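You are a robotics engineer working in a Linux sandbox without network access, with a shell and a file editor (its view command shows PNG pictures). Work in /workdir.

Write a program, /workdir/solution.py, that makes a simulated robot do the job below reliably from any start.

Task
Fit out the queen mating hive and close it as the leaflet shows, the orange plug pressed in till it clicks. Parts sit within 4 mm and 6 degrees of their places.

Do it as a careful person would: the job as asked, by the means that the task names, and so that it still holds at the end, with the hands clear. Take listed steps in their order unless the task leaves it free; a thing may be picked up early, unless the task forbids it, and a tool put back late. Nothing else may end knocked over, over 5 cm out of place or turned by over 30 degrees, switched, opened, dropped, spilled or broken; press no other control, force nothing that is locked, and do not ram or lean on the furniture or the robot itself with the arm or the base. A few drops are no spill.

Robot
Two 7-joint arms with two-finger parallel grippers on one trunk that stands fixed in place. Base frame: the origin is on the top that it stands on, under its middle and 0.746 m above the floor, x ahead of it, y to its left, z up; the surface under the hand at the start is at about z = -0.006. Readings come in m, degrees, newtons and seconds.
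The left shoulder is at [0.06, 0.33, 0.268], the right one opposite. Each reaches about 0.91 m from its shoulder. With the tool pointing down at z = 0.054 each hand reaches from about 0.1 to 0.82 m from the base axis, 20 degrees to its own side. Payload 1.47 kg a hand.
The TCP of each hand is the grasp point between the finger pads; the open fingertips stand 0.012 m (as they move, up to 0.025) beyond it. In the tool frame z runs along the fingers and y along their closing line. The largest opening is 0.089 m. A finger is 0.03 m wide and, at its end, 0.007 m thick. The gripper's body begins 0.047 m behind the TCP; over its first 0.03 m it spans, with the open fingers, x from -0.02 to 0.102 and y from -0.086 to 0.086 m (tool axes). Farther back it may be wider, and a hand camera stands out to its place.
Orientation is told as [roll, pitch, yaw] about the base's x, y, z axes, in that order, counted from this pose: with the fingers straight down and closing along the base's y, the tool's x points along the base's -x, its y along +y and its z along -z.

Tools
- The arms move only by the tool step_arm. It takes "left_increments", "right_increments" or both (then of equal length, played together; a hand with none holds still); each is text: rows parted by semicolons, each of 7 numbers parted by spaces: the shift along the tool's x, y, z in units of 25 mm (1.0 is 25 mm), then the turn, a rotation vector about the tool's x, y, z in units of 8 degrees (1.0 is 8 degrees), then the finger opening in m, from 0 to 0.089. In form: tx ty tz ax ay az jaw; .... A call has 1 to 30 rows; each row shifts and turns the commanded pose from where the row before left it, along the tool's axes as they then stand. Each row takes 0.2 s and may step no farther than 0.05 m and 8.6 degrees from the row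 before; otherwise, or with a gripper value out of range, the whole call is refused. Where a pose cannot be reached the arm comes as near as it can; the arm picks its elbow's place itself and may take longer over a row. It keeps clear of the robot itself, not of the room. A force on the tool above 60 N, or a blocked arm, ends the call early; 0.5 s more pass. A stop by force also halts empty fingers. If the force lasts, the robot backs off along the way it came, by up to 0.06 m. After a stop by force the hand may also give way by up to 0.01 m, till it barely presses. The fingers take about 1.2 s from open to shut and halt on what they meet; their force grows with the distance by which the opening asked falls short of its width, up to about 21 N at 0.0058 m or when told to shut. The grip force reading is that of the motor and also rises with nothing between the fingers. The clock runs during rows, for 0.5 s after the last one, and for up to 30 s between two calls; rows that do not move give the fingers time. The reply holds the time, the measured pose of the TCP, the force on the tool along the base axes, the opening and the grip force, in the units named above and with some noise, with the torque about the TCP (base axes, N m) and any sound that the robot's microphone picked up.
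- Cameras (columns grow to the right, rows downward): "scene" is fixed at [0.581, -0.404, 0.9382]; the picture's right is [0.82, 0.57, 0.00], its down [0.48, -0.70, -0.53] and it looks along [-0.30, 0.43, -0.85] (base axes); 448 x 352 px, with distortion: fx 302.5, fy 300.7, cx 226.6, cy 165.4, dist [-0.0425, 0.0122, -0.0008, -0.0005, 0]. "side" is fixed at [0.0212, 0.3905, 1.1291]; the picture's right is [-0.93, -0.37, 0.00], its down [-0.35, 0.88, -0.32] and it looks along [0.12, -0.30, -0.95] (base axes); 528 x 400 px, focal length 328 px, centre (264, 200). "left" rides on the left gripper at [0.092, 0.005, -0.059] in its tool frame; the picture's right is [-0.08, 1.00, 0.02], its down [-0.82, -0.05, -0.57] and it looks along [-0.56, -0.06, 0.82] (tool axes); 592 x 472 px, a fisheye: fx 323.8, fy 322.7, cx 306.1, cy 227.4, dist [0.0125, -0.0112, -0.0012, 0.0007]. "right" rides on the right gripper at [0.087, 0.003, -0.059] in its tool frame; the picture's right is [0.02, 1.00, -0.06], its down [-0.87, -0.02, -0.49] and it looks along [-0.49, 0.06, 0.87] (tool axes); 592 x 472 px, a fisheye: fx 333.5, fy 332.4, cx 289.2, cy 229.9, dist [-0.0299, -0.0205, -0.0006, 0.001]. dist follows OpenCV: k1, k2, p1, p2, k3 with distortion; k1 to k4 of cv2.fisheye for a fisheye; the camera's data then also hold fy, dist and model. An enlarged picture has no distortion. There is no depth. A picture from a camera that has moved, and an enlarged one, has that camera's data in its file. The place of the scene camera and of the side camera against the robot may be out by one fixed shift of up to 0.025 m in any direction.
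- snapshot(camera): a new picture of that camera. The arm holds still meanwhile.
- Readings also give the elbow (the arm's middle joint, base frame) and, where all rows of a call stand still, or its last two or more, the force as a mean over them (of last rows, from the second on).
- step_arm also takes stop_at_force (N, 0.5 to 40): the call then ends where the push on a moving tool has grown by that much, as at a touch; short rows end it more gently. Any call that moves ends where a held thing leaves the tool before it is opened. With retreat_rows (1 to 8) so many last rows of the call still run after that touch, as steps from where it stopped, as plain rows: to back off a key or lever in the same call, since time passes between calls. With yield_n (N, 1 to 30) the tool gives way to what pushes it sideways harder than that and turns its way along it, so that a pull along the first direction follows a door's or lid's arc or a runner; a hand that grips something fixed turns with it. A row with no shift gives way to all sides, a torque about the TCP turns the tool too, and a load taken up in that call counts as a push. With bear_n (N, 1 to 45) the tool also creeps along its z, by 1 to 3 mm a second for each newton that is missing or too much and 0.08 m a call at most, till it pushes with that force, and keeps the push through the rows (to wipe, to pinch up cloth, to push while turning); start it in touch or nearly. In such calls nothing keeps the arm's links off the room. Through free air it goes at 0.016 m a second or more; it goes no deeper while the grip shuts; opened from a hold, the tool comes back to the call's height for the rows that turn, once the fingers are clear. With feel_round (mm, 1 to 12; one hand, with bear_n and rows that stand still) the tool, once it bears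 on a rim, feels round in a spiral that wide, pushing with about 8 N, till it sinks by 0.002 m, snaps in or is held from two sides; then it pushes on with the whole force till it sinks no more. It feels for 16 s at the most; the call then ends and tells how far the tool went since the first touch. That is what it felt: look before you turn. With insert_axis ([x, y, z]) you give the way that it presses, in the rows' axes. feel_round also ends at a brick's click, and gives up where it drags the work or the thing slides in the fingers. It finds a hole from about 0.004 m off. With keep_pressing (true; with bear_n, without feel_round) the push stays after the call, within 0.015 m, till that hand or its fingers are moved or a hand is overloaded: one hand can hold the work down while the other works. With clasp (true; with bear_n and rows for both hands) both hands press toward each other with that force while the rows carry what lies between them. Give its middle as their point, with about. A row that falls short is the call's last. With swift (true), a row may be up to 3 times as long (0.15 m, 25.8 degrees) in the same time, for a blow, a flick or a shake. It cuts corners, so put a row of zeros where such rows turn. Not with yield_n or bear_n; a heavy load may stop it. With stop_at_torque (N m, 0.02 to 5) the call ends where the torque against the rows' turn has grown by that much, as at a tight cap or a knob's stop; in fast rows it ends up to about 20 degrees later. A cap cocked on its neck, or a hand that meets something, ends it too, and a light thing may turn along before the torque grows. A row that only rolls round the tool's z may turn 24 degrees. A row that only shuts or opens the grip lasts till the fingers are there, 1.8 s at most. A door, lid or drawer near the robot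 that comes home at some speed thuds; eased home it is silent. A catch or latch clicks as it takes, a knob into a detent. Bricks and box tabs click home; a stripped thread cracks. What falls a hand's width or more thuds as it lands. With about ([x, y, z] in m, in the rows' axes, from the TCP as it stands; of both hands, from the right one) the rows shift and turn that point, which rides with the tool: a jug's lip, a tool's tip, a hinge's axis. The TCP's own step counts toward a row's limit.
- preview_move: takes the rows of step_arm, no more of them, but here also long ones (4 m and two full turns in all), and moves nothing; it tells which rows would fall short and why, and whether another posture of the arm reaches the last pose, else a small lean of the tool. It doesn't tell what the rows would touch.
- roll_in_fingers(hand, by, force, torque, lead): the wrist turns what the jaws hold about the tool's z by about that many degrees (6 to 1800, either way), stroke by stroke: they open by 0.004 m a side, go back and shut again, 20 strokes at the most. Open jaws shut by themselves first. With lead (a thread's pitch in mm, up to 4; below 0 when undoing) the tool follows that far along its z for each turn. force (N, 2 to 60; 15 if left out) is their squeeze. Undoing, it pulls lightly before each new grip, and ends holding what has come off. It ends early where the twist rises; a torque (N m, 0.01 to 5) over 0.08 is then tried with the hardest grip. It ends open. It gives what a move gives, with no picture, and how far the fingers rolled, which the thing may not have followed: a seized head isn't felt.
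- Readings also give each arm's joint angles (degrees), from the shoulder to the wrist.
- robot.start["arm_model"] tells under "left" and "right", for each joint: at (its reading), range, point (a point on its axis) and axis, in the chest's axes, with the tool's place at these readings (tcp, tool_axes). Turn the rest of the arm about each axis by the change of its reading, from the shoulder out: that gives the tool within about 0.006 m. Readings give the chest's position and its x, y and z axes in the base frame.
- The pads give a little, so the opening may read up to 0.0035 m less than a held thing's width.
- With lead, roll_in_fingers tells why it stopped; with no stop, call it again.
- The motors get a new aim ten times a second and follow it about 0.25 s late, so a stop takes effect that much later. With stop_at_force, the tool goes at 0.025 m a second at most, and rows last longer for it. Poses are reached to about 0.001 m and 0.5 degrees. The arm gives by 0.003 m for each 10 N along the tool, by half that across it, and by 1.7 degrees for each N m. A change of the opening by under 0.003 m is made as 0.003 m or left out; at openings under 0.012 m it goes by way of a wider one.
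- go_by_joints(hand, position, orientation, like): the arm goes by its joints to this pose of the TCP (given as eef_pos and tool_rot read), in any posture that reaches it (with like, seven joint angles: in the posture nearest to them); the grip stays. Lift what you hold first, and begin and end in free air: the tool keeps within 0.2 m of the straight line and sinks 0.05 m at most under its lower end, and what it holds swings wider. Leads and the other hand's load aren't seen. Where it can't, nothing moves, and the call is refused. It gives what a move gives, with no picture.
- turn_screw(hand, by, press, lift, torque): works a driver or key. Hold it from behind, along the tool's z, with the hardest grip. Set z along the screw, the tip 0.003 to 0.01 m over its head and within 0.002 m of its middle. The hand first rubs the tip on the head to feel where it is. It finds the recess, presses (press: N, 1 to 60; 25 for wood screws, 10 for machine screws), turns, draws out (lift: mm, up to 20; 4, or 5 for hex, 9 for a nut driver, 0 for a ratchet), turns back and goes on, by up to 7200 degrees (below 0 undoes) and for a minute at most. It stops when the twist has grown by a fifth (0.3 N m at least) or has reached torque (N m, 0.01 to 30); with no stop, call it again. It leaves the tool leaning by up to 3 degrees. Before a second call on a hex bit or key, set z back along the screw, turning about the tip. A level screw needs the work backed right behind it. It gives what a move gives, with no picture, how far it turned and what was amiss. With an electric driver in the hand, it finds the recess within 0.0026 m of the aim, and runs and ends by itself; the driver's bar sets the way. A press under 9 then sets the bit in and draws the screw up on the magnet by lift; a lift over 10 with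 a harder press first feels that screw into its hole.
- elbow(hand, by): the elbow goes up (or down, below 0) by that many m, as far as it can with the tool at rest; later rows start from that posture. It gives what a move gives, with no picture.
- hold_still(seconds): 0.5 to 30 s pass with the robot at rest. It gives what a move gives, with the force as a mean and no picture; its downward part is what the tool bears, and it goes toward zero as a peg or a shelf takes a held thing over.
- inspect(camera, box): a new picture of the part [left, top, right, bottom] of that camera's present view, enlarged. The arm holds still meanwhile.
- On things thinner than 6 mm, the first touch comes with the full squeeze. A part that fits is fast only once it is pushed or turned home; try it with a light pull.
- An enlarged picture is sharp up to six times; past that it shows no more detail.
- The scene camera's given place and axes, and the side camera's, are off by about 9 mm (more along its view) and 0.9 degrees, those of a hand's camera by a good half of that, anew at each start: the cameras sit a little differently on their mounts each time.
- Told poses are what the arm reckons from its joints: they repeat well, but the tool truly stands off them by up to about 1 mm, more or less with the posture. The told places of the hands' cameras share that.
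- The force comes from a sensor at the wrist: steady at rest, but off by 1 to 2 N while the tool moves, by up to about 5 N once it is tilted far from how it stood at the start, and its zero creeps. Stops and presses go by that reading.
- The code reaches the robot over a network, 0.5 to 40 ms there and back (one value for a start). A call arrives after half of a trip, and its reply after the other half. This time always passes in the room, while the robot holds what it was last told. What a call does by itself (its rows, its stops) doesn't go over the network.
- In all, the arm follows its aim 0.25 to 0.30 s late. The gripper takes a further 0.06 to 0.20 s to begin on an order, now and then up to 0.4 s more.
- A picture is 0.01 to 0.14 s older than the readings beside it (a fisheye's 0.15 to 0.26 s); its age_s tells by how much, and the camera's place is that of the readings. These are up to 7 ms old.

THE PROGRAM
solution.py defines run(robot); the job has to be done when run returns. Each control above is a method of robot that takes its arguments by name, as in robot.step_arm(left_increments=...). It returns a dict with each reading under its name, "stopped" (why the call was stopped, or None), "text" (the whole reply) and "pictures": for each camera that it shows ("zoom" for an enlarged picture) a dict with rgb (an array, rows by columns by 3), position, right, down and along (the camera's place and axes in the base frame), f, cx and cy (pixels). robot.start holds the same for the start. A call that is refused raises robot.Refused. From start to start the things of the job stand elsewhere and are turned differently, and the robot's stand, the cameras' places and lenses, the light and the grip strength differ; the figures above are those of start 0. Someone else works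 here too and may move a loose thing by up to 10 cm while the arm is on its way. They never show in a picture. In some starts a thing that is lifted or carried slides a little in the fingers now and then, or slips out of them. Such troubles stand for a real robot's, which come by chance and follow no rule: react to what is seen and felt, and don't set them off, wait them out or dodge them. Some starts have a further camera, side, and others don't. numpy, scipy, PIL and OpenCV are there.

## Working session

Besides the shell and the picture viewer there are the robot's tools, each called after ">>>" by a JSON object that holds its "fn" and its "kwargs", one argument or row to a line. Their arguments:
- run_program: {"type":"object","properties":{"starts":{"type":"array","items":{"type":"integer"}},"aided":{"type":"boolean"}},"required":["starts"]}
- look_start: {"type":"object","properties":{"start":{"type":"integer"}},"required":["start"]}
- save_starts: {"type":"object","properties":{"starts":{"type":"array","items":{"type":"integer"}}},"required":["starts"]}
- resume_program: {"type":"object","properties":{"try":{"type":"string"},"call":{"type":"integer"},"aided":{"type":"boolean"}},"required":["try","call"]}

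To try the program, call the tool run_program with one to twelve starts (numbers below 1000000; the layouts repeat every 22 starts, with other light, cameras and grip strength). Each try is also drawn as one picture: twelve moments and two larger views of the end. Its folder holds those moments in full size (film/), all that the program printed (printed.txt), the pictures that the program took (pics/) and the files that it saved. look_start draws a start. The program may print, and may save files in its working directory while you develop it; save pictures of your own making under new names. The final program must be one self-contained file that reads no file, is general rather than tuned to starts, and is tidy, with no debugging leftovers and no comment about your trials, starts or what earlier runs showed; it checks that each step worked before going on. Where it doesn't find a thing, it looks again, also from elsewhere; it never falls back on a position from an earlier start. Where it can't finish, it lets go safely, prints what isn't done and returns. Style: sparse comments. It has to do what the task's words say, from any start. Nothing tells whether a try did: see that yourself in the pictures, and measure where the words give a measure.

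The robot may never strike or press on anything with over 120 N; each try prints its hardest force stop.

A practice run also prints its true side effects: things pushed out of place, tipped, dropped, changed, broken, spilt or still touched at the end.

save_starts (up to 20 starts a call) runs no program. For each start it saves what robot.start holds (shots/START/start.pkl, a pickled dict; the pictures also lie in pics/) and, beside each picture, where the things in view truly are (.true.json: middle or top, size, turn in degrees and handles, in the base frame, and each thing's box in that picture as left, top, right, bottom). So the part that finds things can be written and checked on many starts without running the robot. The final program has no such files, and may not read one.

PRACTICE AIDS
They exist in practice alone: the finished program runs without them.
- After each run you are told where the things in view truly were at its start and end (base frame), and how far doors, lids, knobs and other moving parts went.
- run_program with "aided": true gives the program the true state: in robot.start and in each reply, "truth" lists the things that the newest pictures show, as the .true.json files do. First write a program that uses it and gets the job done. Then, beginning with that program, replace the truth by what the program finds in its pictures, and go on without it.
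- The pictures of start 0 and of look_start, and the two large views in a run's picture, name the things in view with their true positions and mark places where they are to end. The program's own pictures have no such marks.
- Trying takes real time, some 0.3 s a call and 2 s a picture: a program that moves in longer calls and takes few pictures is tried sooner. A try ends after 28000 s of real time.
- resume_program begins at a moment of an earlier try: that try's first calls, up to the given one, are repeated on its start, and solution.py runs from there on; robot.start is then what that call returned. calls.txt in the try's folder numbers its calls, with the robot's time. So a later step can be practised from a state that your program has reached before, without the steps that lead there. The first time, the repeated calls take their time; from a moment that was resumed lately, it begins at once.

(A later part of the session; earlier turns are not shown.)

```bash
cd /workdir && cat src/g_hand.py
```

```text
# ---------------------------------------------------------------- handling parts

DRIFT, UP_OR_DOWN = (5, 5, 0, 0, 0, 2), (5, 5, 12, 4, 4, 4)
FREE_WEIGHT, RUBBING = 1.6, 4.8
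NECK = 0.079
GIVE = np.array([0.15, 0.15, 0.43]) * MM
NUDGES = [(0, 0, 0), (0, 1.3, 0), (0, -1.3, 0), (1.4, 0, 0.6), (-1.4, 0, 0.6), (-1.4, 0, -0.6), (1.4, 0, -0.6),
          (0, 2.5, 0), (0, -2.5, 0)]


def grasp(bench, arm, part, grip):
    """Goes down from above the part and shuts the fingers on it; gives the force reading of the empty hand."""
    part.missed.append(grip.pose)
    spread = UP_OR_DOWN if part.pinched else ANYHOW if part.host else ON_TABLE
    for jaw in (max(OPEN, grip.width + PLAY), grip.width + PLAY):
        view = arm.look(part.middle, part.radius + 0.02)
        if not bench.track(part, [view], spread) and view.covers(part):
            raise Lost(part)
        arm.jaw, goal = jaw, part.pose @ grip.pose
        if arm.feel(backed(goal, 0.04), 7, 0.01):
            raise Lost(part, "has something in its way")
    if not arm.feel(goal, 4, 0.004):
        arm.settle(goal)
    unladen = arm.weigh()
    if norm((arm.pose - goal)[:3, 3]) < 0.0035:
        arm.set_jaw(0)
    if abs(arm.gap - grip.width) > 0.004 or arm.gap < SHUT:
        arm.set_jaw(jaw)
        arm.line(backed(goal, 0.04), 0.01)
        raise Lost(part, "is not between the fingers")
    part.missed.pop()
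    arm.held, arm.load, arm.grip = part, part.put(inv(arm.pose) @ part.pose), grip
    return unladen


def take(bench, part, move):
    arm, start, giver, hardest = move.arm, move.start, move.start.giver, move.start.pull
    if giver:
        if part.host is not giver.arm:
            take(bench, part, giver)
        bench.send(giver.arm, giver.end.joints)
    elif start.helper:
        hardest *= np.clip(bear_down(bench, start.helper, HOLD_DOWN, 0.024) / HOLD_DOWN, 0.5, 1)
    else:
        bench.park(arm.other)
    arm.travel(start.hover, bench.no_go())
    part.home = part.pose
    if part.pinched:
        pull_free(bench, arm, part, move.grip, hardest)
    else:
        unladen = grasp(bench, arm, part, move.grip)
        if part.host is bench.stand and part.shape in HANGING and not draw_out(bench, arm, part, unladen):
            part.pinched = True
            raise Failed(f"the {part.name} is pinched in the stand")
    part.host, part.pinched = arm, False
    if giver:
        let_go(giver.arm, 0.06)
        giver.arm.set_jaw(OPEN)
    arm.feel(shift(z=0.015) @ arm.pose, 8, 0.004)
    arm.rise(max(arm.links(start.hover)[3][2, 3] - arm.pose[2, 3], 0), 0.015)
    if start.helper:
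        arm.other.rise(0.04, 0.005)
        arm.other.sidestep(bench.no_go())
        arm.other.set_jaw(OPEN)


def depth_in(stand, arm):
    """How deep the held part still is between the stand's rails."""
    return stand.at(z=100)[2, 3] - arm.borne().bottom


def stand_lift(bench, arm):
    """How far the stand has come up with the held part."""
    stand, hand = bench.stand, arm.pose[:3, 3]
    views = [arm.look(hand, 1)]
    seen = fit(stand.put(shift(z=0.006) @ stand.pose), views, (12, 12, 9, 4, 4, 4),
               [*bench.obstacles(stand), arm.borne()], shift(*hand))
    lift = (carry(seen.pose @ inv(stand.pose), hand) - hand)[2] if seen.score > SEEN else 0
    if lift < 0.005:
        bench.track(stand, views, (12, 12, 0, 0, 0, 4), shift(*hand), PLAIN[STAND])
    return lift


def draw_out(bench, arm, part, unladen):
    """Lifts a part out of the stand; tells whether that worked, or else sets it back.

    If the rails pinch just a frame's neck, the stand's weight strips them off."""
    def hangs_free(seconds):
        return (unladen - arm.weigh(seconds))[2] < (RUBBING if part.pinched else FREE_WEIGHT)

    step, too_high = 0.003, 0
    while not too_high and ((depth := depth_in(bench.stand, arm)) > 0 or step < 0.012):
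        arm.rise(step, 0.004)
        if hangs_free(0.5):
            step = min(2 * step, 0.024)
            if step == 0.012 and (lift := stand_lift(bench, arm)) > 0.005:
                too_high = lift
        elif not (part.shape is FRAME and depth > NECK * part.scale[2] and any(hangs_free(10) for _ in range(30))):
            too_high = step
    if too_high:
        arm.rise(-too_high, 0.002)
        arm.borne()
    return not too_high


def pull_free(bench, arm, part, grip, hardest):
    """Draws a pinched part up stroke by stroke, with a fresh grip for each, since it creeps out of the fingers."""
    depths = []
    while len(depths) < 3 or depths[-1] < depths[-3] - 0.002:
        unladen = grasp(bench, arm, part, grip)
        depths.append(depth_in(bench.stand, arm))
        if pull_steadily(bench, arm, unladen, hardest) and draw_out(bench, arm, part, unladen):
            return
        let_go(arm)
    raise Jammed(f"the {part.name} sticks fast between the stand's rails")


def pull_steadily(bench, arm, unladen, hardest):
    """One stroke: the hand rises a little whenever the pull has eased, and yields to twist.

    So a stand that tips is never lifted far. Tells whether the part has come loose."""
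    course, hardest = arm.pose, np.clip(hardest, 3, 0.6 * arm.squeeze)
    last_stroke, peak, effort = depth_in(bench.stand, arm) < 0.018, 0, 0
    while (depth_in(bench.stand, arm) > 0.012 or last_stroke) and effort < 5000:
        pull = unladen - arm.force
        effort += 5 * max(pull[2], 2)
        if pull[2] > np.clip(peak, 1.9, hardest) - 0.7:
            arm.wait(5)
            continue
        course = about(course[:3, 3], turn(z=3 * np.trunc(arm.torque[2] / 0.6))) @ course
        arm.line(shift(*(-pull * GIVE)[:2], arm.pose[2, 3] - course[2, 3] + 0.0015) @ course)
        peak = (unladen - arm.weigh(2))[2]
        if peak < min(pull[2] + 0.35, RUBBING):
            return True
    return False


def bear_down(bench, down, force, reach):
    """Sets the shut fingers down and pushes on till the force is reached or something clicks; gives the force."""
    arm = down.arm
    bench.send(arm, down.hover)
    arm.set_jaw(0)
    arm.line(shift(z=0.012) @ down.pose, 0.01)
    unladen, clicks = arm.weigh(), arm.clicks
    if not arm.feel(shift(z=-0.012) @ down.pose, 4, 0.002):
        raise Failed("the fingers met nothing to press on")
    for _ in np.arange(0, reach, 0.0015):
        push = arm.force - unladen
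        if push[2] > force or arm.clicks > clicks:
            break
        arm.line(shift(*(push * GIVE)[:2], -0.0015) @ arm.pose)
    return (arm.force - unladen)[2]


def drag_clear(bench, part):
    for down, way in itertools.islice(drags(bench, part), 1):
        bear_down(bench, down, 3, 0.003)
        down.arm.feel(shift(*way) @ down.arm.pose, 8, 0.005)


def let_go(arm, back=0.0):
    """Opens the fingers a little and slides them off, upward or straight back."""
    arm.held = arm.load = None
    arm.set_jaw(release_gap(arm.grip))
    arm.line(arm.pose @ (shift(z=-back) if back else shift(*arm.pose[2, :3] * [0.035, 0, 0.035])), 0.005)


def lift_clear(bench, arm):
    """Lets go of anything but a carried part, and lifts the hand over all that stands on the table."""
    if arm.jaw == 0 and arm.gap > SHUT and not (arm.held and arm.held.host is arm):
        let_go(arm)
    for _ in range(3):
        hand = arm.balls(arm.joints, arm.gap, arm.load)[0]
        lacking = bench.level + 0.17 - (hand[:, 2] - hand[:, 3]).min()
        if lacking > 0.003:
            arm.feel(shift(z=lacking) @ arm.pose, 6, 0.005)
    if not arm.load:
        arm.set_jaw(OPEN)


def back_off(bench):
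    for arm in sorted(bench.arms, key=lambda arm: -arm.gap):
        with suppress(Failed):
            lift_clear(bench, arm)


def track_hosts(bench, host, views):
    """Brings the box, and the part in it that has the seat, up to date; gives what of them is missing."""
    def shows(thing, least):
        return any(bench.track(thing, [view], DRIFT, least=least) for view in views)

    missing = None if host is bench.table or shows(bench.box, PLAIN[BOX]) else bench.box
    if host.host is bench.box:
        return None if shows(host, SURE) or shows(host, 0.27) else missing or host
    return missing


def slips(grip):
    """The ways in which a part may come to hang in the fingers: a knob rolls and sags, a bar slides along."""
    shifts = [shift(x=x * MM) for x in range(-26, 27, 13)]
    if grip.spin > 5:
        shifts = [turn(x=sag) @ turn(z=roll * grip.spin) for sag in (-9, 0, 9) for roll in (-2, 0, 2)]
    return [turn(y=swing) @ shift(z=-0.004) @ way for swing in range(-52, 53, 13) for way in shifts]


def track_load(bench, arm, views):
    """Finds how the load sits in the fingers; a hand's own camera sees a hanging part only edge-on."""
    def fitted(pose, sag):
        spread = (1, 1, 1, sag, 0.4, spin) if edge_on else (7, 1, 7, sag, 8, spin)
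        return fit(part.put(pose), views, spread, bench.others(part), part.pose @ spot)

    part, spot, spin = arm.borne(), arm.grip.spot, arm.grip.spin
    edge_on = part.shape in HANGING and len(views) == 1
    seen = fitted(part.pose, 1.5)
    if seen.score < (LIKELY if len(views) == 1 else SURE) and not edge_on:
        found = [fitted(pose, 5) for pose in part.pose @ spot @ slips(arm.grip) @ inv(spot)]
        best = max(found, key=lambda guess: guess.score)
        seen = best if best.score > seen.score + 0.07 else seen
    if seen.score > 0.18:
        part.pose, arm.load = seen.pose, part.put(inv(arm.pose) @ seen.pose)
    part.score = seen.score


def sight(bench, move, eyes):
    """Looks at the load and its seat; gives what of the seat's bearers is missing."""
    views = [eye.look((move.host.pose @ move.seat)[:3, 3] * [1, 1, 0] + (bench.level + 0.13) * UP, 0.2) for eye in eyes]
    move.arm.borne()
    missing = track_hosts(bench, move.host, views)
    for view in views[1:]:
        bench.register(view)
    track_load(bench, move.arm, views)
    slip = move.grip.pose @ move.arm.load.pose
    if lean(slip) > 18 or norm(((slip - shift()) @ move.grip.spot)[:3, 3]) > 0.018:
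        raise Failed(f"the {move.arm.held.name} has shifted in the fingers")
    return missing


def over_seat(move, height, nudge=NUDGES[0]):
    return shift(z=height) @ move.host.at(*nudge[:2]) @ move.seat @ turn(z=nudge[2]) @ inv(move.arm.load.pose)


def altitude(move):
    return move.arm.pose[2, 3] - over_seat(move, 0)[2, 3]


def lower(move, height, slack):
    """Lowers the load to this height over its seat. Where it catches on a rim, it is slid aside till it goes on."""
    caught, would_swing = None, move.arm.held.shape is FLOAT
    for nudge in NUDGES[:1] if would_swing else NUDGES:
        if caught:
            move.arm.feel(over_seat(move, caught - 0.0007, nudge), 8, 0.001)
        if not move.arm.feel(over_seat(move, height or -0.005, np.divide(nudge, 2)), 2.5, 0.0025):
            return height > 0
        if altitude(move) < max(slack, height + 0.0025):
            return True
        if not caught or altitude(move) < caught - 0.004:
            caught = altitude(move)
    return False


def put(bench, part, move, stages, slack):
    """Lowers the part into its seat, looking and correcting at each of the stages: heights over the seat."""
    def call_onlooker():
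        if arm.other not in eyes and move.host is not bench.table:
            bench.onlooker(arm.other, part)
            eyes.append(arm.other)

    arm, eyes = move.arm, [move.arm]
    bench.send(arm, move.end.hover)
    if sight(bench, move, eyes) or part.score < LIKELY:
        call_onlooker()
        if missing := sight(bench, move, eyes):
            raise Lost(missing)
    for height in (np.clip(altitude(move), stages[0], stages[0] + 0.025), stages[0]):
        arm.feel(over_seat(move, height), 4, 0.01)
    for stage, below in zip(stages, [*stages[1:], move.drop]):
        for _ in range(3):
            sight(bench, move, eyes)
            arm.settle(over_seat(move, stage))
            if lower(move, below, slack):
                break
            arm.line(over_seat(move, stage), 0.005)
            call_onlooker()
        else:
            raise Blocked(f"the {part.name} does not go in")
    if part.shape is LID and move.host is bench.box:
        # Against the end of the rim, the lid leaves the most room for the crown board.
        arm.feel(over_seat(move, altitude(move) + 0.001, (1.6, 0, 0)), 3, 0.001)
    part.pose, part.host = move.host.pose @ move.seat, None if move.host is bench.table else bench.box
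    let_go(arm)
    arm.jaw = OPEN
    arm.line(backed(arm.pose, 0.04), 0.02)
    if part.host:
        views = [eye.look(part.middle, part.radius + 0.04) for eye in eyes]
        track_hosts(bench, move.host, views)
        if not bench.track(part, views, UP_OR_DOWN, least=PLAIN[part.shape]):
            raise Lost(part)


def seated(part, host, seats):
    """Whether the part is in one of the seats; the plug stands proud till it is pressed."""
    proud = 0.011 if part.shape is PLUG else 0.003
    for seat in seats if part.host is (host.host or host) else ():
        place = part.put(host.pose @ seat)
        miss = part.middle - place.middle
        if norm(miss[:2]) < 0.0035 and miss[2] < proud and norm(rotvec(inv(place.pose) @ part.pose)) < 5:
            return True
    return False
```

```bash
cd /workdir && cat dev/e.sh dev/m2.sh dev/t_rec.py dev/t_common.py; grep -n "crown\|lid" runs/034_start208/out.txt | cut -c1-220 | tail -40
```

```text
#!/bin/bash
# e.sh run from to [drop pattern] [width]
grep -v "${4:-found\|STEP\|CALL FAILED\|   from}" /workdir/runs/$1/out.txt | awk -v a=$2 -v b=$3 '{n=substr($2,2)+0} n>=a && n<=b' | sed 's/track //; s/^ *[0-9]* //; s/  */ /g; s/-0\.0/0/g; s/\b0\./\./g; s/ at \[\([^]]*\)\] \[[^]]*\] y[^ ]* t[^ ]*/ at \1/' | cut -c1-${5:-130}
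#!/bin/bash
awk -v a=$2 -v b=$3 '{n=substr($2,2)+0} n>=a && n<=b' /workdir/runs/$1/moves.txt | sed 's/step_arm/s/; s/hold_still/h/; s/go_by_joints/J/; s/miss.*\][0-9.]*//; s/stopped in row.*/STOP/; s/ gap//; s/ Tz//; s/[0-9.]* times;.*//; s/  */ /g; s/\(\[[-0-9]*\)\.[0-9] \([-0-9]*\)\.[0-9] /\1 \2 /' | cut -c1-${4:-90}
import traceback, base64, zlib
NAMES = {'box': 'blue hive box', 'frame': 'comb frame', 'float': 'cork float', 'crown board': 'crown board', 'roof': 'hive roof', 'lid': 'narrow feeder lid', 'stand': 'frame stand',
         'plug': 'orange queen cell plug', 'plug block': 'plug block', 'feeder': 'white syrup feeder', 'excluder': 'wire queen excluder'}
SHAPE_NAME = {v: k for k, v in list(globals().items()) if isinstance(v, Shape)}
D = dict(truth=[], views=[], fits=[], n=0, bench=None, calls=None)
LIMIT = 7500; RESUME = None; STOP_AFTER = 99; SKIP = ()
def pack(t): return (t.name, SHAPE_NAME.get(t.shape), t.pose.copy(), t.scale.copy())
def unpack(p): return Thing(p[0], globals()[p[1]], p[2], p[3])
def fmt(v, d=1): return '[' + ' '.join('%.*f' % (d, x) for x in v) + ']'
def truth_of(t, T=None):
    c = t.world((t.shape.low.min(0) + t.shape.high.max(0)) / 2); T = [u for u in (D['truth'] if T is None else T) if u['name'] == NAMES.get(t.name)]
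    return (min(T, key=lambda u: norm(c - u['centre'])) if T else None), c
def err(t, T=None):
    u, c = truth_of(t, T)
    if u is None: return '-'
    return '%s y%.1f t%.0f/%d' % (fmt((c - u['centre']) / MM), (heading(t.pose[:3, 0]) - u['yaw'] + 45) % 90 - 45, lean(t.pose), u['tilt'])
def now(): return '%4.0f #%d' % (D['bench'].arms[0].readings['clock'], D['n'])
_call = Arm.call
def call(self, control, **k):
    if time.time() - D.setdefault('t0', time.time()) > LIMIT or self.readings['clock'] - D.setdefault('c0', self.readings['clock']) > LIMIT: log(now(), 'TIME UP'); raise KeyboardInterrupt
    D['n'] += 1
    if D['calls'] is None: D['calls'] = open('moves.txt', 'w')
    try: r = _call(self, control, **k)
    except Failed as f:
        print(now(), self.side[0], control, 'FAILED', f, file=D['calls'], flush=True); log(now(), 'CALL FAILED', str(f)[:200], *(isinstance(f, Lost) and [self.readings['stopped'], fmt(self.pose[:3, 3] / MM), self.gap] or []))
        if control == 'go_by_joints' and isinstance(f, NoWay):
            m = inv(self.pose) @ self.links(np.array(k['like']))[3]; D['n'] += 1
            log('   from', fmt(self.joints, 0), 'to', fmt(k['like'], 0), self.robot.preview_move(**{self.side + '_increments': ' '.join('%.5f' % v for v in (*m[:3, 3] / .025, *rotvec(m) / 8, self.jaw))})['text'][35:130])
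        raise
    if 'truth' in r and control in ('snapshot', 'inspect'): D['truth'] = r['truth']
    extra = [l for l in r['text'].split('\n') if not l.startswith(('left', 'right', 'clock', 'chest'))]
    print(now(), self.side[0], control, fmt(self.pose[:3, 3] / MM), fmt(self.force), 'gap %.1f' % (self.gap / MM), 'Tz %.2f' % r.get(self.side + '_wrist_torque', [0, 0, 0])[2], 'miss ' + fmt((self.pose - D['target'])[:3, 3] / MM) + '%.1f' % norm(rotvec(inv(self.pose) @ D['target'])) if control == 'step_arm' else '', ' | '.join(extra)[:300], file=D['calls'], flush=True)
    return r
Arm.call = call
def rows(self, target, step, _rows=Arm.rows):
    D['target'] = target; return _rows(self, target, step)
Arm.rows = rows
_look = Arm.look
def look(self, target, radius):
    v = _look(self, target, radius); v.id = len(D['views'])
    D['views'].append(dict(n=D['n'], side=self.side, lens={k: x for k, x in v.lens.items() if k != 'rgb'}, truth=D['truth'], png=cv2.imencode('.jpg', v.lens['rgb'], [1, 97, 7, 0x111111])[1],
                           rd={k: x for k, x in self.readings.items() if k not in ('pictures', 'truth', 'text', 'arm_model')}))
    return v
Arm.look = look
def track(self, thing, views, spread, frame=None, least=SEEN, _track=Bench.track):
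    before = thing.put(thing.pose); D['fits'].append((pack(thing), [v.id for v in views], spread, [pack(o) for o in self.others(thing)], frame, thing.host in self.arms))
    ok = _track(self, thing, views, spread, frame, least); f = np.eye(4) if frame is None else frame
    log(now(), '  track', len(D['fits']) - 1, thing.name, 'held' * (thing.host in self.arms), '%.2f' % D['last'].score, 'd', fmt((D['last'].middle - before.middle) @ f[:3, :3] / MM), fmt(rotvec(D['last'].pose @ inv(before.pose)) @ f[:3, :3]), 'err', err(D['last']), '' if ok else 'NOT SEEN')
    return ok
Bench.track = track
_fit = fit
def fit(*a, **k):
    D['last'] = _fit(*a, **k)
    if D.get('rum') is not None and a[2] is ANYHOW: D['rum'].append(D['last'])
    return D['last']
def rummage(self, thing, spot, host, seat, _r=Bench.rummage):
    n = len(D['views']); t0 = time.process_time(); D.setdefault('rums', []).append((state(self), self.things.index(thing), spot))
    s = _r(self, thing, spot, host, seat)
    log(now(), 'RUMMAGE', thing.name, s.score > LIKELY, 'views %d-%d' % (n, len(D['views']) - 1), 'top %.2f %s' % (s.score, err(s)), 'at', fmt(s.middle / MM, 0), '%.0fs' % (time.process_time() - t0))
    return s
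Bench.rummage = rummage
_plan = plan_move
def plan_move(bench, part, host, seats):
    D.setdefault('plans', []).append((state(bench), bench.things.index(part), seats))
    m = _plan(bench, part, host, seats)
    if not m: log(now(), 'PLAN', len(D['plans']) - 1, 'NONE'); return m
    g = m.start.giver; log(now(), 'PLAN', len(D['plans']) - 1, part.name, 'HANDOVER w%.0f s%.0f' % (g.grip.width / MM, slant(part.pose @ g.grip.pose)) if g else '', m.arm.side, 'to', m.host.name, 'slant %.0f/%.0f drop %.0f cost %.1f' % (slant(part.pose @ m.grip.pose), slant(m.seat @ m.grip.pose), m.drop / MM, m.cost), 'pull %.1f at %s slant %.0f' % (m.start.pull, fmt(bench.stand.local(m.start.helper.pose[:3, 3]), 0), slant(m.start.helper.pose)) if m.start.helper else ''); return m
_tl = track_load
def track_load(bench, arm, views):
    t = arm.borne(); before = t.put(t.pose); f = t.pose @ arm.grip.spot; t0 = time.process_time()
    D['fits'].append((pack(t), [v.id for v in views], (1, 1, 1, 1, 1, arm.grip.spin), [pack(o) for o in bench.others(t)], f, True)); _tl(bench, arm, views)
    log(now(), '  track', len(D['fits']) - 1, t.name, 'held', '%.2f' % t.score, 'd', fmt((t.middle - before.middle) @ f[:3, :3] / MM), fmt(rotvec(t.pose @ inv(before.pose)) @ f[:3, :3]), 'v%d %.0fs' % (len(views), time.process_time() - t0), 'err', err(t))
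_sl = stand_lift
def stand_lift(bench, arm):
    v = _sl(bench, arm); log(now(), '  lift %.1f score %.2f view %d' % (v / MM, D['last'].score, len(D['views']) - 1), err(D['last'])); return v
_print = print
def print(*a, **k):
    if 'file' not in k: log(now(), 'SAY', *a)
    else: _print(*a, **k)
def state(b):
    return dict(homes=[t.home for t in b.things], things=[pack(t) for t in b.things], hosts=[b.things.index(t.host) if t.host in b.things else None for t in b.things], furniture=[pack(t) for t in b.furniture], n=D['n'],
                cams=[(a.camera.lens, a.camera.size, a.camera.mount, a.camera.pose) for a in b.arms], model=b.arms[0].robot.start['arm_model'], ground=b.ground)
def restore(robot, S):
    robot.start.update(arm_model=S['model'], pictures={h: dict(c[0], rgb=np.zeros((472, 592, 3), np.uint8)) for h, c in zip(('left', 'right'), S['cams'])})
    b = _Bench(robot); b.things = [unpack(p) for p in S['things']]; b.furniture = [unpack(p) for p in S['furniture']]; D['n'] = S['n']
    for t, h in zip(b.things, S['hosts']): t.host = None if h is None else b.things[h]
    for a, c in zip(b.arms, S['cams']): a.camera.lens, a.camera.size, a.camera.mount, a.camera.pose = c
    if b.things: b.table, b.box, b.stand = b.furniture[0], b.things[0], ([t for t in b.things if t.shape is STAND] + [None])[0]
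    for i in SKIP:
        st = ALL_STEPS[i]; h, ss = seats_for(b, st); b.fitted[min((t for t in b.things if t.name == st.name), key=lambda t: norm((h.pose @ ss[0] - t.pose)[:3, 3]))] = st
    b.survey = lambda: None; b.ground = S.get('ground')
    if b.ground is None and b.things: b.ground = cv2.convexHull(np.vstack([a.shoulder for a in b.arms] + [t.outline() for t in b.things])[:, :2].astype(np.float32))
    return b
_Bench = Bench
def Bench(robot):
    D['bench'] = restore(robot, pickle.loads(zlib.decompress(base64.b64decode(RESUME)))) if RESUME else _Bench(robot); return D['bench']
_fit_part = fit_part
def fit_part(bench, part, step):
    k = ALL_STEPS.index(step); pickle.dump(state(bench), open('state%d.pkl' % k, 'wb')); log(now(), 'STEP', k, step.name)
    if k == 0:
        T = [u for v in D['views'] for u in v['truth']]; log('scale %.4f level %.1f' % (bench.box.scale[0], bench.level / MM))
        for t in bench.things: log('   found', t.name, '%.2f' % t.score, err(t, T))
    if k >= STOP_AFTER: raise KeyboardInterrupt
    return _fit_part(bench, part, step)
ALL_STEPS = list(STEPS)
_run = run
def run(robot):
    STEPS[:] = [s for i, s in enumerate(ALL_STEPS) if i not in SKIP]
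    try: _run(robot)
    except KeyboardInterrupt: pass
    except Exception: log(traceback.format_exc()); _print('CRASH')
    log(now(), 'END')
    pickle.dump(dict(views=D['views'], fits=D['fits'], rums=D.get('rums'), plans=D.get('plans'), state=state(D['bench'])), open('rec.pkl', 'wb'))
import pickle, time
np.set_printoptions(suppress=True, linewidth=200, precision=2)
_out = [None]
def log(*a):
    if _out[0] is None: _out[0] = open('out.txt', 'w')
    print(*a, file=_out[0], flush=True)
SHAPES = {'blue hive box': BOX, 'comb frame': FRAME, 'cork float': FLOAT, 'crown board': CROWN, 'hive roof': ROOF, 'narrow feeder lid': LID,
          'orange queen cell plug': PLUG, 'plug block': BLOCK, 'white syrup feeder': FEEDER, 'wire queen excluder': EXCLUDER}
def true_thing(t):
    size = np.array(t['size']) / MM
    pose = shift(*t['centre'][:2], t['foot_top_z'][0]) @ turn(z=t['yaw'])
    if t['name'] == 'frame stand': return Thing(t['name'], STAND, pose, size / [274, 154, 100])
    if t['name'] not in SHAPES:
        y = np.linspace(-size[1] / 2, size[1] / 2, 7)
        return Thing(t['name'], Shape([(-size[0] / 2, size[0] / 2, y[i], y[i + 1], 0, size[2] * (i + 1) / 6, WHITE) for i in range(6)]), pose)
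    shape = SHAPES[t['name']]; nominal = shape.high.max(0) - shape.low.min(0); s = size.max() / nominal.max()
    if shape is BOX: pose = pose @ shift(y=0.015 * s)
    return Thing(t['name'], shape, pose, s)
14:   found crown board 0.44 -
15:   found lid 0.42 -
136: 743 #479 STEP 8 lid
137: 743 #479 PLAN 8 lid  left to box slant 15/15 drop 0 cost 0.4 
138: 752 #484   track 90 lid  0.53 d [0.4 -1.9 -0.0] [0.0 -0.0 0.1] err - 
139: 760 #487   track 91 lid  0.45 d [-0.8 0.1 0.0] [-0.0 0.0 0.0] err - 
141: 776 #499   track 93 lid held 0.47 d [-0.2 -0.5 -0.1] [-0.2 0.3 -0.0] v1 0s err -
143: 782 #503   track 95 lid held 0.56 d [0.0 0.1 0.2] [0.1 -0.2 -0.2] v1 0s err -
145: 792 #513   track 97 lid  0.49 d [-0.5 0.8 -0.7] [0.2 0.4 -0.0] err - 
146: 792 #513 STEP 9 crown board
147: 792 #513 PLAN 9 crown board  left to box slant 15/15 drop 0 cost 0.3 
148: 796 #516   track 98 crown board  0.49 d [0.2 -1.9 -0.0] [-0.0 -0.0 0.0] err - 
149: 804 #519   track 99 crown board  0.44 d [-0.0 -0.5 0.0] [-0.0 0.0 0.0] err - 
151: 820 #529   track 101 crown board held 0.51 d [0.5 -0.6 0.3] [-0.2 0.1 -0.0] v1 0s err -
153: 826 #533   track 103 crown board held 0.53 d [-0.1 -0.2 -0.5] [-0.0 -0.1 -0.1] v1 0s err -
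155: 835 #542   track 105 crown board  0.50 d [0.6 -0.3 2.3] [0.4 -2.5 0.4] err - 
157: 835 #542 PLAN 10 plug  left to crown board slant 45/30 drop 5 cost 2.2 
161: 863 #557   track 109 crown board  0.44 d [-0.0 -0.1 -0.0] [0.0 -0.0 -0.1] err - 
164: 868 #561   track 112 crown board  0.42 d [-0.6 -0.0 0.0] [0.0 -0.0 0.1] err - 
167: 877 #569   track 115 crown board  0.39 d [0.1 0.0 0.0] [0.0 0.0 0.0] err - 
```

```bash
cd /workdir && cat src/e_bench.py
```

```text
# ---------------------------------------------------------------- what is on the table

SEEN, LIKELY, SURE = 0.22, 0.285, 0.35
PLAIN = {BOX: 0.34, STAND: 0.34, FEEDER: 0.3, FLOAT: 0.24, EXCLUDER: 0.3, FRAME: 0.3, LID: 0.35, CROWN: 0.35,
         PLUG: 0.3, ROOF: 0.26, BLOCK: 0.3}
ON_TABLE = (8, 8, 0, 0, 0, 6, 1, 1)
ANYHOW = (6, 6, 6, 4, 4, 4)
ANY_SIZE = (8, 8, 0, 0, 0, 3, 4.5, 4.5, 4.5)
FALLEN = {FEEDER: [(0, 90), (90, 0), (0, 180)], FLOAT: [(0, 99)], EXCLUDER: [(0, 88)], FRAME: [(0, 88)]}


class Bench:
    """The two arms, and what they have seen of the things on the table."""

    def __init__(self, robot):
        readings = dict(robot.start)
        self.arms = left, right = [Arm(robot, side, readings) for side in ("left", "right")]
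        left.other, right.other = right, left
        self.things, self.furniture = [], [Thing("all that is unseen", UNSEEN, shift())]
        self.table = self.ground = self.box = self.stand = None
        self.fitted, self.asides = {}, itertools.cycle((0, 18, -18))

    @property
    def level(self):
        return self.table.pose[2, 3] if self.table else 0.0

    def others(self, thing):
        return [other for other in self.things if other is not thing]

    def obstacles(self, *but):
        return [thing for thing in self.things if thing.host not in self.arms and thing not in but] + self.furniture

    def no_go(self):
        """The obstacles, and the whole layer in which things may stand."""
        return self.obstacles() + [Thing("layer", TABLE, shift(z=self.level + 0.125))]

    def park(self, arm):
        for make_way in arm.other.park, arm.sidestep, arm.other.sidestep:
            with suppress(NoWay):
                return arm.park(self.no_go())
            with suppress(NoWay):
                make_way(self.no_go())
        return arm.park(self.no_go())

    def send(self, arm, joints):
        self.park(arm.other)
        arm.travel(joints, self.no_go())

    def views(self, arm, target, radius, sides):
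        """Pictures of the target from those of the sides (distance, yaw, tilt) that the arm gets to."""
        for side in sides:
            joints = arm.vantage(target, *side, self.no_go())
            if joints is not None:
                with suppress(NoWay):
                    self.send(arm, joints)
                    yield arm.look(target, radius)

    def overview(self):
        """Pictures of the whole table, each time from other spots."""
        aside, spots = next(self.asides), ((-60, 0.26), (-18, 0.46), (22, 0.5), (58, 0.3))
        targets = [(arm, arm.shoulder * [1, 1, 0] + turn(z=(inward + aside) * arm.signs[0])[:3, 0] * reach)
                   for arm in self.arms for inward, reach in spots]
        return [view for arm, target in targets for view in self.views(arm, target, 1, [(0.55, 180, 20)])]

    def chart(self, views, sought):
        """A plan of the whole table with the known things left out."""
        return Plan([view.without(self.rivals(sought)) for view in views], *TABLE_AREA, 0.002)

    def close_ups(self, target, radius, count=3, aside=0):
        distance = max(0.3, 1.7 * radius)
        sides = [(distance, yaw + aside, tilt) for yaw, tilt in ((100, 5), (180, 40), (260, 5), (180, -5), (20, 20))]
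        arms = sorted(self.arms, key=lambda arm: (bool(arm.load), norm(arm.shoulder - target)))
        return list(itertools.islice((view for arm in arms for view in self.views(arm, target, radius, sides)), count))

    def onlooker(self, arm, held):
        """Brings the free arm to where it sees the box and, from the side, what the other one holds over it."""
        target, things = self.box.world((0, 0, 150)), self.no_go() + [held]
        side = (heading(arm.other.pose[:3, 1]) - heading(target - arm.shoulder) + 90) % 180 - 90
        ways = (0.7 * side, -30), (0.7 * side + 180, 65), (0, -30), (180, 65), (90, 0), (270, 0)
        for (yaw, tilt), distance in itertools.product(ways, (0.4, 0.5, 0.6, 0.75)):
            joints = arm.vantage(target, distance, yaw, tilt, things, arm.other.joints)
            if joints is not None:
                with suppress(NoWay):
                    return arm.travel(joints, things)

    def register(self, view):
        """Shifts a view so that it agrees with the others on where the box is."""
        seen = fit(self.box, [view], (4, 4, 4), self.others(self.box))
        if seen.score > SEEN:
            view.told = self.box.pose @ inv(seen.pose) @ view.told

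    @contextmanager
    def imagining(self, thing, pose):
        true = thing.pose, thing.host
        thing.pose, thing.host = pose, None
        try:
            yield
        finally:
            thing.pose, thing.host = true

    def update(self, thing, pose):
        """Takes on a new pose of the thing; what it bears goes along."""
        change = pose @ inv(thing.pose)
        for other in self.things:
            if thing in (other, other.host):
                other.pose = squared(change @ other.pose)

    def track(self, thing, views, spread, frame=None, least=SEEN):
        seen = fit(thing, views, spread, self.others(thing), frame)
        if seen.score > least:
            self.update(thing, seen.pose)
        return seen.score > least

    def candidates(self, plan, thing, fallen=False):
        """Where the thing may be lying on the table, the likeliest place first."""
        rivals, found = self.rivals(thing), []
        if thing.shape is BOX:
            found = search(plan, thing, rivals, count=3)
        elif thing.shape is STAND:
            for looks, scale in ((FULL_STAND, 1), (STAND, 0.97), (STAND, 1.02)):
                sized = Thing(thing.name, STAND, thing.pose, scale)
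                found += search(plan, sized, rivals, ANY_SIZE, count=4, looks=looks)
        else:
            for rest in [(0, 90), (0, 75)] if thing.shape is PLUG else [(0, 0)] + fallen * FALLEN.get(thing.shape, []):
                laid = thing.put(shift(z=self.level - thing.put(turn(*rest)).bottom) @ turn(*rest))
                found += search(plan, laid, rivals, (5, 5, 0, 0, 0, 8), (0, 360 if any(rest) else 180),
                                6 if thing.radius > 0.07 else 14)
        return sorted(found, key=lambda seen: -seen.score)

    def rivals(self, thing):
        return [other for other in self.obstacles(thing) if other.host is not thing and other.shape is not TABLE]

    def confirmed(self, thing, candidates):
        """Takes a close look at the likeliest places, and settles on the best if it bears the thing out."""
        looked = []
        for guess in candidates:
            worth_it = all(seen.score < SURE and norm(guess.middle - seen.middle) > 0.01 for seen in looked)
            if worth_it and len(looked) < 3:
                views = self.close_ups(guess.middle, guess.radius + 0.03)
                looked.append(fit(guess, views, ON_TABLE, self.rivals(thing)))
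        best = max(looked, key=lambda seen: seen.score, default=None)
        if best is None or best.score < SEEN:
            return False
        self.update(thing, best.pose)
        thing.host = None
        return True

    def look_round(self, part, spot):
        """Pictures of a spot where the part may be; the things that stand there are brought up to date."""
        views = self.close_ups(spot * [1, 1, 0] + (self.level + 0.07) * UP, 0.21, 5, next(self.asides))
        for other in self.others(part):
            if other.host not in self.arms and other.distance(spot * [1, 1, 0]) < 0.12:
                seen = self.track(other, views, ON_TABLE, least=PLAIN[other.shape])
                if other is part.host and part.shape is not ROOF and not seen:
                    self.seek(other)
                    views = self.close_ups(part.middle, 0.21, 5)
        return [view.without(self.rivals(part)) for view in views]

    def rummage(self, part, spot, host, seat):
        """The best sighting of a part, lying anyhow, round a spot."""
        plan, obstacles = Plan(self.look_round(part, spot), spot - 0.26, spot + 0.26, 0.002), self.obstacles(part)
        cloud = plan.cloud(self.level + np.arange(0, 0.23, 0.002))
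        for other in obstacles:
            cloud = cloud[other.distance(cloud) > (0.028 if other.shape in VAGUE else 0.004)]
        found = [*map(part.put, (part.pose, part.home, host.pose @ seat)), *self.candidates(plan, part, True)[:4],
                 *tumbled(part, cloud, plan.views)]
        for kept in (12, 6, 1):
            found = [fit(guess, plan.views, ANYHOW, self.others(part)) for guess in found]
            found = sorted((seen for seen in found if not any(overlap(seen, other, 0.005) for other in obstacles)),
                           key=lambda seen: -seen.score)[:kept]
        return found[0] if found else part.put(part.pose)

    def likely_spots(self, part):
        yield part.middle
        for place in self.candidates(self.chart(self.overview(), part), part, True)[:3] + [self.box, self.stand]:
            yield place.middle

    def recover(self, part, host, seat):
        """Finds a part again: round where it was last, or else anywhere."""
        best = part.put(part.pose)
        for spot in self.likely_spots(part):
            with suppress(Failed):
                best = max(best, self.rummage(part, spot, host, seat), key=lambda seen: seen.score)
            if best.score > SURE:
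                break
        if best.score < LIKELY:
            raise Gone(part, "is nowhere to be seen")
        part.pose, part.score, part.host = best.pose, best.score, None
        for bearer in self.box, self.stand:
            if (np.abs(bearer.local(part.middle)[:2]) < (115, 55)).all():
                part.host = bearer

    def seek(self, thing):
        """Finds the box or the stand again: near where it was, or else anywhere."""
        plan = Plan(self.close_ups(thing.middle, 0.25), thing.middle - 0.3, thing.middle + 0.3, 0.002)
        if not self.confirmed(thing, self.candidates(plan, thing)[:1]):
            self.seek_everywhere(thing)

    def seek_everywhere(self, thing):
        if not self.confirmed(thing, self.candidates(self.chart(self.overview(), thing), thing)):
            raise Gone(thing, "is nowhere to be seen")

    def add(self, plan, name, shape):
        unplaced = Thing(name, shape, shift(z=self.level), self.box.scale)
        found = self.candidates(plan, unplaced)
        thing = found[0] if found else unplaced
        if thing.score < SURE and not self.confirmed(thing, found):
            self.seek_everywhere(thing)
        self.things.append(thing)
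        return thing

    def add_easel(self, plan):
        def behind_box(guess):
            return guess.middle[0] > self.box.middle[0] + 0.2 and abs(guess.middle[1] - self.box.middle[1]) < 0.25

        spread, found = (15, 40, 8, 0, 0, 3, 4, 4), []
        for scale in (0.94, 0.98, 1.02):
            leaflet = Thing("leaflet", LEAFLET, shift(z=self.level + 0.136 * scale) @ turn(x=60), scale)
            found += search(plan, leaflet, self.things, spread, (-120, -60), 6, behind_box)[:3]
        found = sorted((fit(guess, plan.views, spread, self.things) for guess in found), key=lambda seen: -seen.score)
        for seen in found[:1]:
            foot = shift(z=self.level - seen.pose[2, 3]) @ seen.pose @ turn(x=-60)
            self.furniture.append(Thing("leaflet", EASEL, foot, seen.scale[0]))

    def add_hanging(self, radius):
        """Looks for the top bars of the excluder and the frames in the stand; tells whether all were found."""
        def hangs(bar):
            return (np.abs(stand.local(bar.middle)[:2]) < (119, 9)).all()

        stand, scale = self.stand, self.box.scale[0]
        views = self.close_ups(stand.world((0, 0, 100)), radius)
        seen = fit(stand, views, ANY_SIZE)
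        stand.pose, stand.scale = seen.pose, seen.scale
        plan, bars = Plan(views, stand.middle - 0.17, stand.middle + 0.17, 0.0015), []
        for (name, shape), top in itertools.product((("excluder", EXCLUDER), ("frame", FRAME)), (8, 17)):
            pose = stand.at(z=100) @ shift(z=(top - shape.height * scale) * MM)
            bar = Thing(name, Shape(shape.blocks[:2]), pose, scale)
            bars += [(seen, shape) for seen in search(plan, bar, [stand], (3, 3, 7, 2, 2, 3), (-22, 23), 8, hangs)]
        missing, hanging = [EXCLUDER] + 4 * [FRAME], []
        for bar, shape in sorted(bars, key=lambda found: -found[0].score):
            apart = all(norm(bar.middle - part.middle) > 0.014 for part in hanging)
            if apart and shape in missing and bar.score > SEEN:
                missing.remove(shape)
                hanging.append(Thing(bar.name, shape, bar.pose, scale))
                hanging[-1].host, hanging[-1].score = stand, bar.score
        if not missing:
            self.things += hanging
        return not missing

    def survey(self):
        for arm in sorted(self.arms, key=lambda arm: arm.pose[1, 3] * arm.signs[0]):
            self.park(arm)
        views = self.overview()
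        box = find_box(views)
        sides = (0.3, 20, 30), (0.36, 100, 0), (0.28, 180, 45), (0.26, 180, -10), (0.24, 270, 18)
        self.box = calibrate(box, [view for arm in self.arms[::-1]
                                   for view in self.views(arm, box.world((0, 0, 110)), 0.17, sides)])
        self.table = Thing("table", TABLE, shift(z=self.box.pose[2, 3]))
        self.things, self.furniture = [self.box], [self.table]
        coarse, fine = Plan(views, *TABLE_AREA, 0.004), Plan(views, *TABLE_AREA, 0.002)
        self.add_easel(coarse)
        self.add(coarse, "roof", ROOF)
        self.stand = self.add(coarse, "stand", STAND)
        for name, shape in ("crown board", CROWN), ("lid", LID), ("feeder", FEEDER):
            self.add(fine, name, shape)
        fine = self.chart(views, self.table)
        for name, shape in ("float", FLOAT), ("float", FLOAT), ("plug", PLUG):
            self.add(fine, name, shape)
        with suppress(Failed):
            self.add(fine, "plug block", BLOCK)
        if not any(self.add_hanging(radius) for radius in (0.18, 0.21, 0.25)):
            raise Failed("the frames and the excluder are not all to be seen in the stand")
        borne = [arm.shoulder for arm in self.arms] + [thing.outline() for thing in self.things]
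        self.ground = cv2.convexHull(np.vstack(borne)[:, :2].astype(np.float32))
        for arm in self.arms:
            self.furniture.append(Thing("arm's foot", FOOT, shift(*arm.shoulder[:2], self.level)))
            arm.set_jaw(OPEN)
```

```bash
cd /workdir && dev/m2.sh 034_start208 499 545 110; dev/e.sh 034_start208 499 545; echo; grep -h "track.*\(crown board\|lid\)  " runs/03[34]_*/out.txt | awk '{print}' | grep -v "0.0\] \[-\?0.0 -\?0.0" | cut -c1-110 | sed 's/track [0-9]* //' | head -60
```

```text
 776 #499 l snapshot [372 244 222.3] [-0.3 -0.4 -0.6] 18.7 0.00 taken
 779 #500 l s [373 242 179.5] [-0.2 -0.3 -0.5] 18.7 -0.01 
 781 #501 l s [372 242 154.8] [-0.2 -0.5 -0.4] 18.7 -0.01 
 782 #502 l h [373 243 155.1] [-0.2 -0.5 -0.4] 18.7 -0.02 
 782 #503 l snapshot [373 243 155.1] [-0.2 -0.5 -0.4] 18.7 0.00 taken
 782 #504 l s [373 242 154.9] [-0.3 -0.4 -0.4] 18.7 -0.01 
 783 #505 l s [373 241 154.7] [-0.5 -0.7 -0.2] 18.7 -0.02 
 784 #506 l s [373 241 154.4] [-0.4 -0.9 -0.5] 18.7 -0.02 
 786 #507 l s [372 243 144.2] [-0.5 -0.4 0.5] 18.7 -0.02 STOP
 787 #508 l s [372 243 144.8] [0.1 -1.1 -0.4] 18.7 0.03 
 788 #509 l s [372 243 144.8] [-0.3 -0.5 0.2] 22.5 0.00 
 790 #510 l s [373 243 179.9] [-0.1 -0.8 -0.2] 22.5 -0.03 
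 791 #511 l s [378 245 219.5] [-0.1 -0.8 -0.2] 60.5 -0.03 
 792 #512 l h [378 245 219.1] [-0.3 -0.7 -0.3] 60.5 -0.02 
 792 #513 l inspect [378 245 219.1] [-0.3 -0.7 -0.3] 60.5 0.00 
 795 #514 l J [204 544 221.9] [-0.3 -0.4 0.0] 60.5 0.02 
 796 #515 l h [205 544 222.0] [-0.2 -0.4 -0.1] 60.5 0.02 
 796 #516 l inspect [205 544 222.0] [-0.2 -0.4 -0.1] 60.5 0.00 
 802 #517 l s [204 548 71.8] [-0.5 -0.3 -0.1] 60.5 0.03 
 804 #518 l h [204 548 72.1] [-0.4 -0.3 -0.1] 60.5 0.03 
 804 #519 l inspect [204 548 72.1] [-0.4 -0.3 -0.1] 60.5 0.00 
 805 #520 l s [204 548 72.0] [-0.6 -0.3 -0.1] 26.5 0.02 
 808 #521 l s [204 542 31.7] [-0.6 -0.4 0.0] 26.5 0.03 
 809 #522 l h [204 542 31.9] [-0.7 -0.4 -0.3] 26.5 0.04 
 810 #523 l s [204 542 31.8] [-0.8 -0.3 0.0] 18.7 0.03 
 811 #524 l s [205 542 47.1] [-0.2 -0.4 -1.3] 18.7 0.02 
 814 #525 l s [204 543 222.6] [-0.5 -0.3 -1.3] 18.7 0.03 
 817 #526 l J [388 396 231.8] [-0.3 -0.6 -1.4] 18.7 0.00 
 819 #527 l J [405 102 221.9] [-0.2 -0.7 -0.9] 18.7 -0.01 
 820 #528 l h [405 102 221.9] [-0.1 -0.8 -1.1] 18.7 -0.02 
 820 #529 l snapshot [405 102 221.9] [-0.1 -0.8 -1.1] 18.7 0.00 taken
 823 #530 l s [406 100 181.9] [-0.5 -0.9 -1.1] 18.7 -0.03 
 825 #531 l s [406 101 156.1] [-0.4 -0.6 -1.1] 18.7 -0.02 
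 826 #532 l h [406 101 156.1] [-0.4 -0.5 -1.1] 18.7 -0.02 
 826 #533 l snapshot [406 101 156.1] [-0.4 -0.5 -1.1] 18.7 0.00 taken
 826 #534 l s [406 101 155.3] [-0.4 -0.7 -1.3] 18.7 -0.02 
 827 #535 l s [406 101 157.2] [-0.5 -0.7 -1.1] 18.7 -0.02 
 828 #536 l s [406 100 156.4] [-0.6 -1.0 -1.0] 18.7 -0.03 
 830 #537 l s [406 101 146.7] [-0.6 -0.5 0.2] 18.7 -0.01 STOP
 831 #538 l s [406 101 146.7] [-0.3 -0.7 -0.1] 22.7 -0.02 
 833 #539 l s [406 101 181.7] [-0.4 -0.9 -0.1] 22.7 -0.03 
 834 #540 l s [410 102 220.7] [-0.1 -0.6 0.0] 59.5 -0.01 
 835 #541 l h [411 102 220.8] [-0.1 -0.8 0.0] 59.5 -0.02 
 835 #542 l inspect [411 102 220.8] [-0.1 -0.8 0.0] 59.5 0.00 
 839 #543 l J [200 222 213.9] [0.3 -0.8 -0.3] 59.5 0.03 
 840 #544 l h [200 222 214.0] [0.4 -0.9 -0.2] 59.5 0.03 
 840 #545 l inspect [200 222 214.0] [0.4 -0.9 -0.2] 59.5 0.00 
#499 92 box .50 d [.1 -.9 0] [.0 0 .0] err - 
#499 93 lid held .47 d [-.2 -.5 -.1] [-.2 .3 0] v1 0s err -
#503 94 box .48 d [-.1 -.6 .0] [0 .0 -.1] err - 
#503 95 lid held .56 d [.0 .1 .2] [.1 -.2 -.2] v1 0s err -
#513 96 box .52 d [-.2 .5 .0] [0 0 .0] err - 
#513 97 lid .49 d [-.5 .8 -.7] [.2 .4 0] err - 
#513 PLAN 9 crown board left to box slant 15/15 drop 0 cost .3 
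#516 98 crown board .49 d [.2 -1.9 0] [0 0 .0] err - 
#519 99 crown board .44 d [0 -.5 .0] [0 .0 .0] err - 
#529 100 box .43 d [.0 .3 .0] [.0 0 .0] err - 
#529 101 crown board held .51 d [.5 -.6 .3] [-.2 .1 0] v1 0s err -
#533 102 box .39 d [.1 .2 0] [0 .0 .0] err - 
#533 103 crown board held .53 d [-.1 -.2 -.5] [0 -.1 -.1] v1 0s err -
#542 104 box .60 d [.4 -.2 .0] [.0 .0 -.1] err - 
#542 105 crown board .50 d [.6 -.3 2.3] [.4 -2.5 .4] err - 
#542 PLAN 10 plug left to crown board slant 45/30 drop 5 cost 2.2 
#545 106 plug .57 d [-.1 -1.5 .0] [0 0 -.5] err - 

1924 #844   lid  0.62 d [2.0 -0.4 -0.2] [-0.3 -0.1 -0.1] err - 
2046 #903   crown board  0.47 d [-0.1 -0.5 -0.2] [0.0 -0.1 -0.4] err - 
2008 #864   lid  0.53 d [0.7 0.2 -0.2] [-0.0 0.2 -0.2] err - 
2054 #897   crown board  0.56 d [0.3 0.3 -0.7] [0.3 -0.1 -0.0] err - 
2922 #1070   lid  0.48 d [0.4 -0.0 -0.2] [0.1 -0.2 -0.2] err - 
2970 #1105   crown board  0.56 d [1.2 -1.1 -0.3] [-0.1 -0.4 -0.1] err - 
4769 #1445   lid  0.45 d [-1.2 -0.1 -0.2] [0.1 -0.2 -1.4] err - 
5034 #1619   crown board  0.45 d [2.1 0.5 4.5] [0.2 -3.1 0.6] err - 
5044 #1625   crown board  0.47 d [-0.3 -0.6 -0.2] [-0.2 0.1 0.0] err - 
5155 #1725   lid  0.60 d [-7.0 -0.6 0.1] [-0.1 -0.1 1.4] err - 
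5162 #1728   lid  0.49 d [-0.1 -0.5 0.1] [0.1 0.1 0.0] err - 
5164 #1731   lid  0.49 d [0.0 0.2 0.0] [-0.0 -0.2 0.0] err - 
5191 #1756   lid  0.45 d [0.4 0.1 -0.1] [0.1 -0.1 -0.0] err - 
5216 #1775   crown board  0.47 d [0.2 0.1 -0.1] [0.0 0.2 0.1] err - 
4998 #1582   lid  0.58 d [-0.3 0.8 -0.5] [0.2 -0.1 0.2] err - 
5122 #1645   crown board  0.58 d [-0.6 -0.3 -0.2] [0.1 0.0 0.1] err - 
4775 #1437   lid  0.47 d [1.0 0.4 -1.1] [0.5 0.9 0.5] err - 
4825 #1470   crown board  0.43 d [0.6 0.2 0.1] [-0.0 -0.0 0.1] err - 
2572 #929   lid  0.48 d [0.0 -0.3 -0.3] [-0.1 -0.1 0.2] err - 
2620 #960   crown board  0.58 d [0.5 0.3 -0.3] [0.1 -0.1 0.1] err - 
1994 #847   lid  0.47 d [0.4 -0.5 -0.5] [0.1 -0.0 0.1] err - 
2112 #906   crown board  0.69 d [-0.1 0.3 -0.1] [0.1 -0.2 0.1] err - 
3279 #1114   lid  0.47 d [0.9 0.3 -0.3] [-0.1 0.2 0.0] err - 
3518 #1236   crown board  0.56 d [0.4 -1.0 -0.4] [0.4 -0.1 0.0] err - 
 838 #530   lid  0.49 d [-0.3 1.0 -0.1] [0.1 -0.1 -0.0] err - 
 881 #560   crown board  0.52 d [0.4 0.1 -0.1] [-0.3 0.1 0.0] err - 
 792 #513   lid  0.49 d [-0.5 0.8 -0.7] [0.2 0.4 -0.0] err - 
 835 #542   crown board  0.50 d [0.6 -0.3 2.3] [0.4 -2.5 0.4] err - 
 862 #521   lid  0.53 d [-0.5 -1.4 -0.6] [-0.0 0.1 -0.0] err - 
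 908 #553   crown board  0.48 d [0.2 -0.9 0.0] [0.1 -0.0 0.3] err - 
 838 #548   lid  0.55 d [-0.1 -1.3 -0.2] [0.5 0.1 -0.0] err - 
 881 #580   crown board  0.48 d [0.1 -0.3 0.1] [-0.1 0.1 -0.1] err - 
 748 #486   lid  0.47 d [-0.6 -1.2 0.8] [0.7 0.4 0.1] err - 
 869 #546   crown board  0.55 d [0.1 -0.4 -0.4] [0.2 0.1 -0.1] err - 
 923 #584   lid  0.46 d [-0.1 -1.6 -0.9] [0.1 0.1 -0.0] err - 
 965 #613   crown board  0.57 d [-0.4 0.7 0.1] [0.4 0.2 -0.0] err - 
 880 #537   lid  0.57 d [-0.2 -0.7 -1.7] [-0.8 -0.4 0.1] err - 
 927 #567   crown board  0.56 d [0.5 0.9 -0.4] [0.0 -0.1 0.3] err - 
 768 #509   lid  0.48 d [0.3 1.2 -0.2] [-0.2 0.0 -0.0] err - 
 814 #539   crown board  0.50 d [0.1 0.1 0.1] [-0.2 0.1 0.1] err - 
 834 #527   lid  0.52 d [-0.5 1.0 -1.1] [0.1 0.4 0.1] err - 
 877 #556   crown board  0.45 d [0.6 -1.1 -0.5] [0.0 -0.1 -0.0] err - 
 958 #606   lid  0.48 d [-0.9 -1.2 -0.5] [-0.0 0.2 -0.0] err - 
1002 #637   crown board  0.44 d [0.1 -0.4 -0.4] [0.3 0.2 -0.0] err - 
 802 #528   lid  0.54 d [-0.0 -1.4 0.0] [0.4 0.1 -0.1] err - 
 844 #558   crown board  0.45 d [0.3 0.5 -0.0] [-0.1 -0.1 0.1] err - 
 806 #523   lid  0.47 d [-0.3 -0.8 -0.8] [-0.5 0.5 -0.0] err - 
 853 #554   crown board  0.49 d [0.3 -0.8 -0.4] [0.2 0.3 -0.3] err - 
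```

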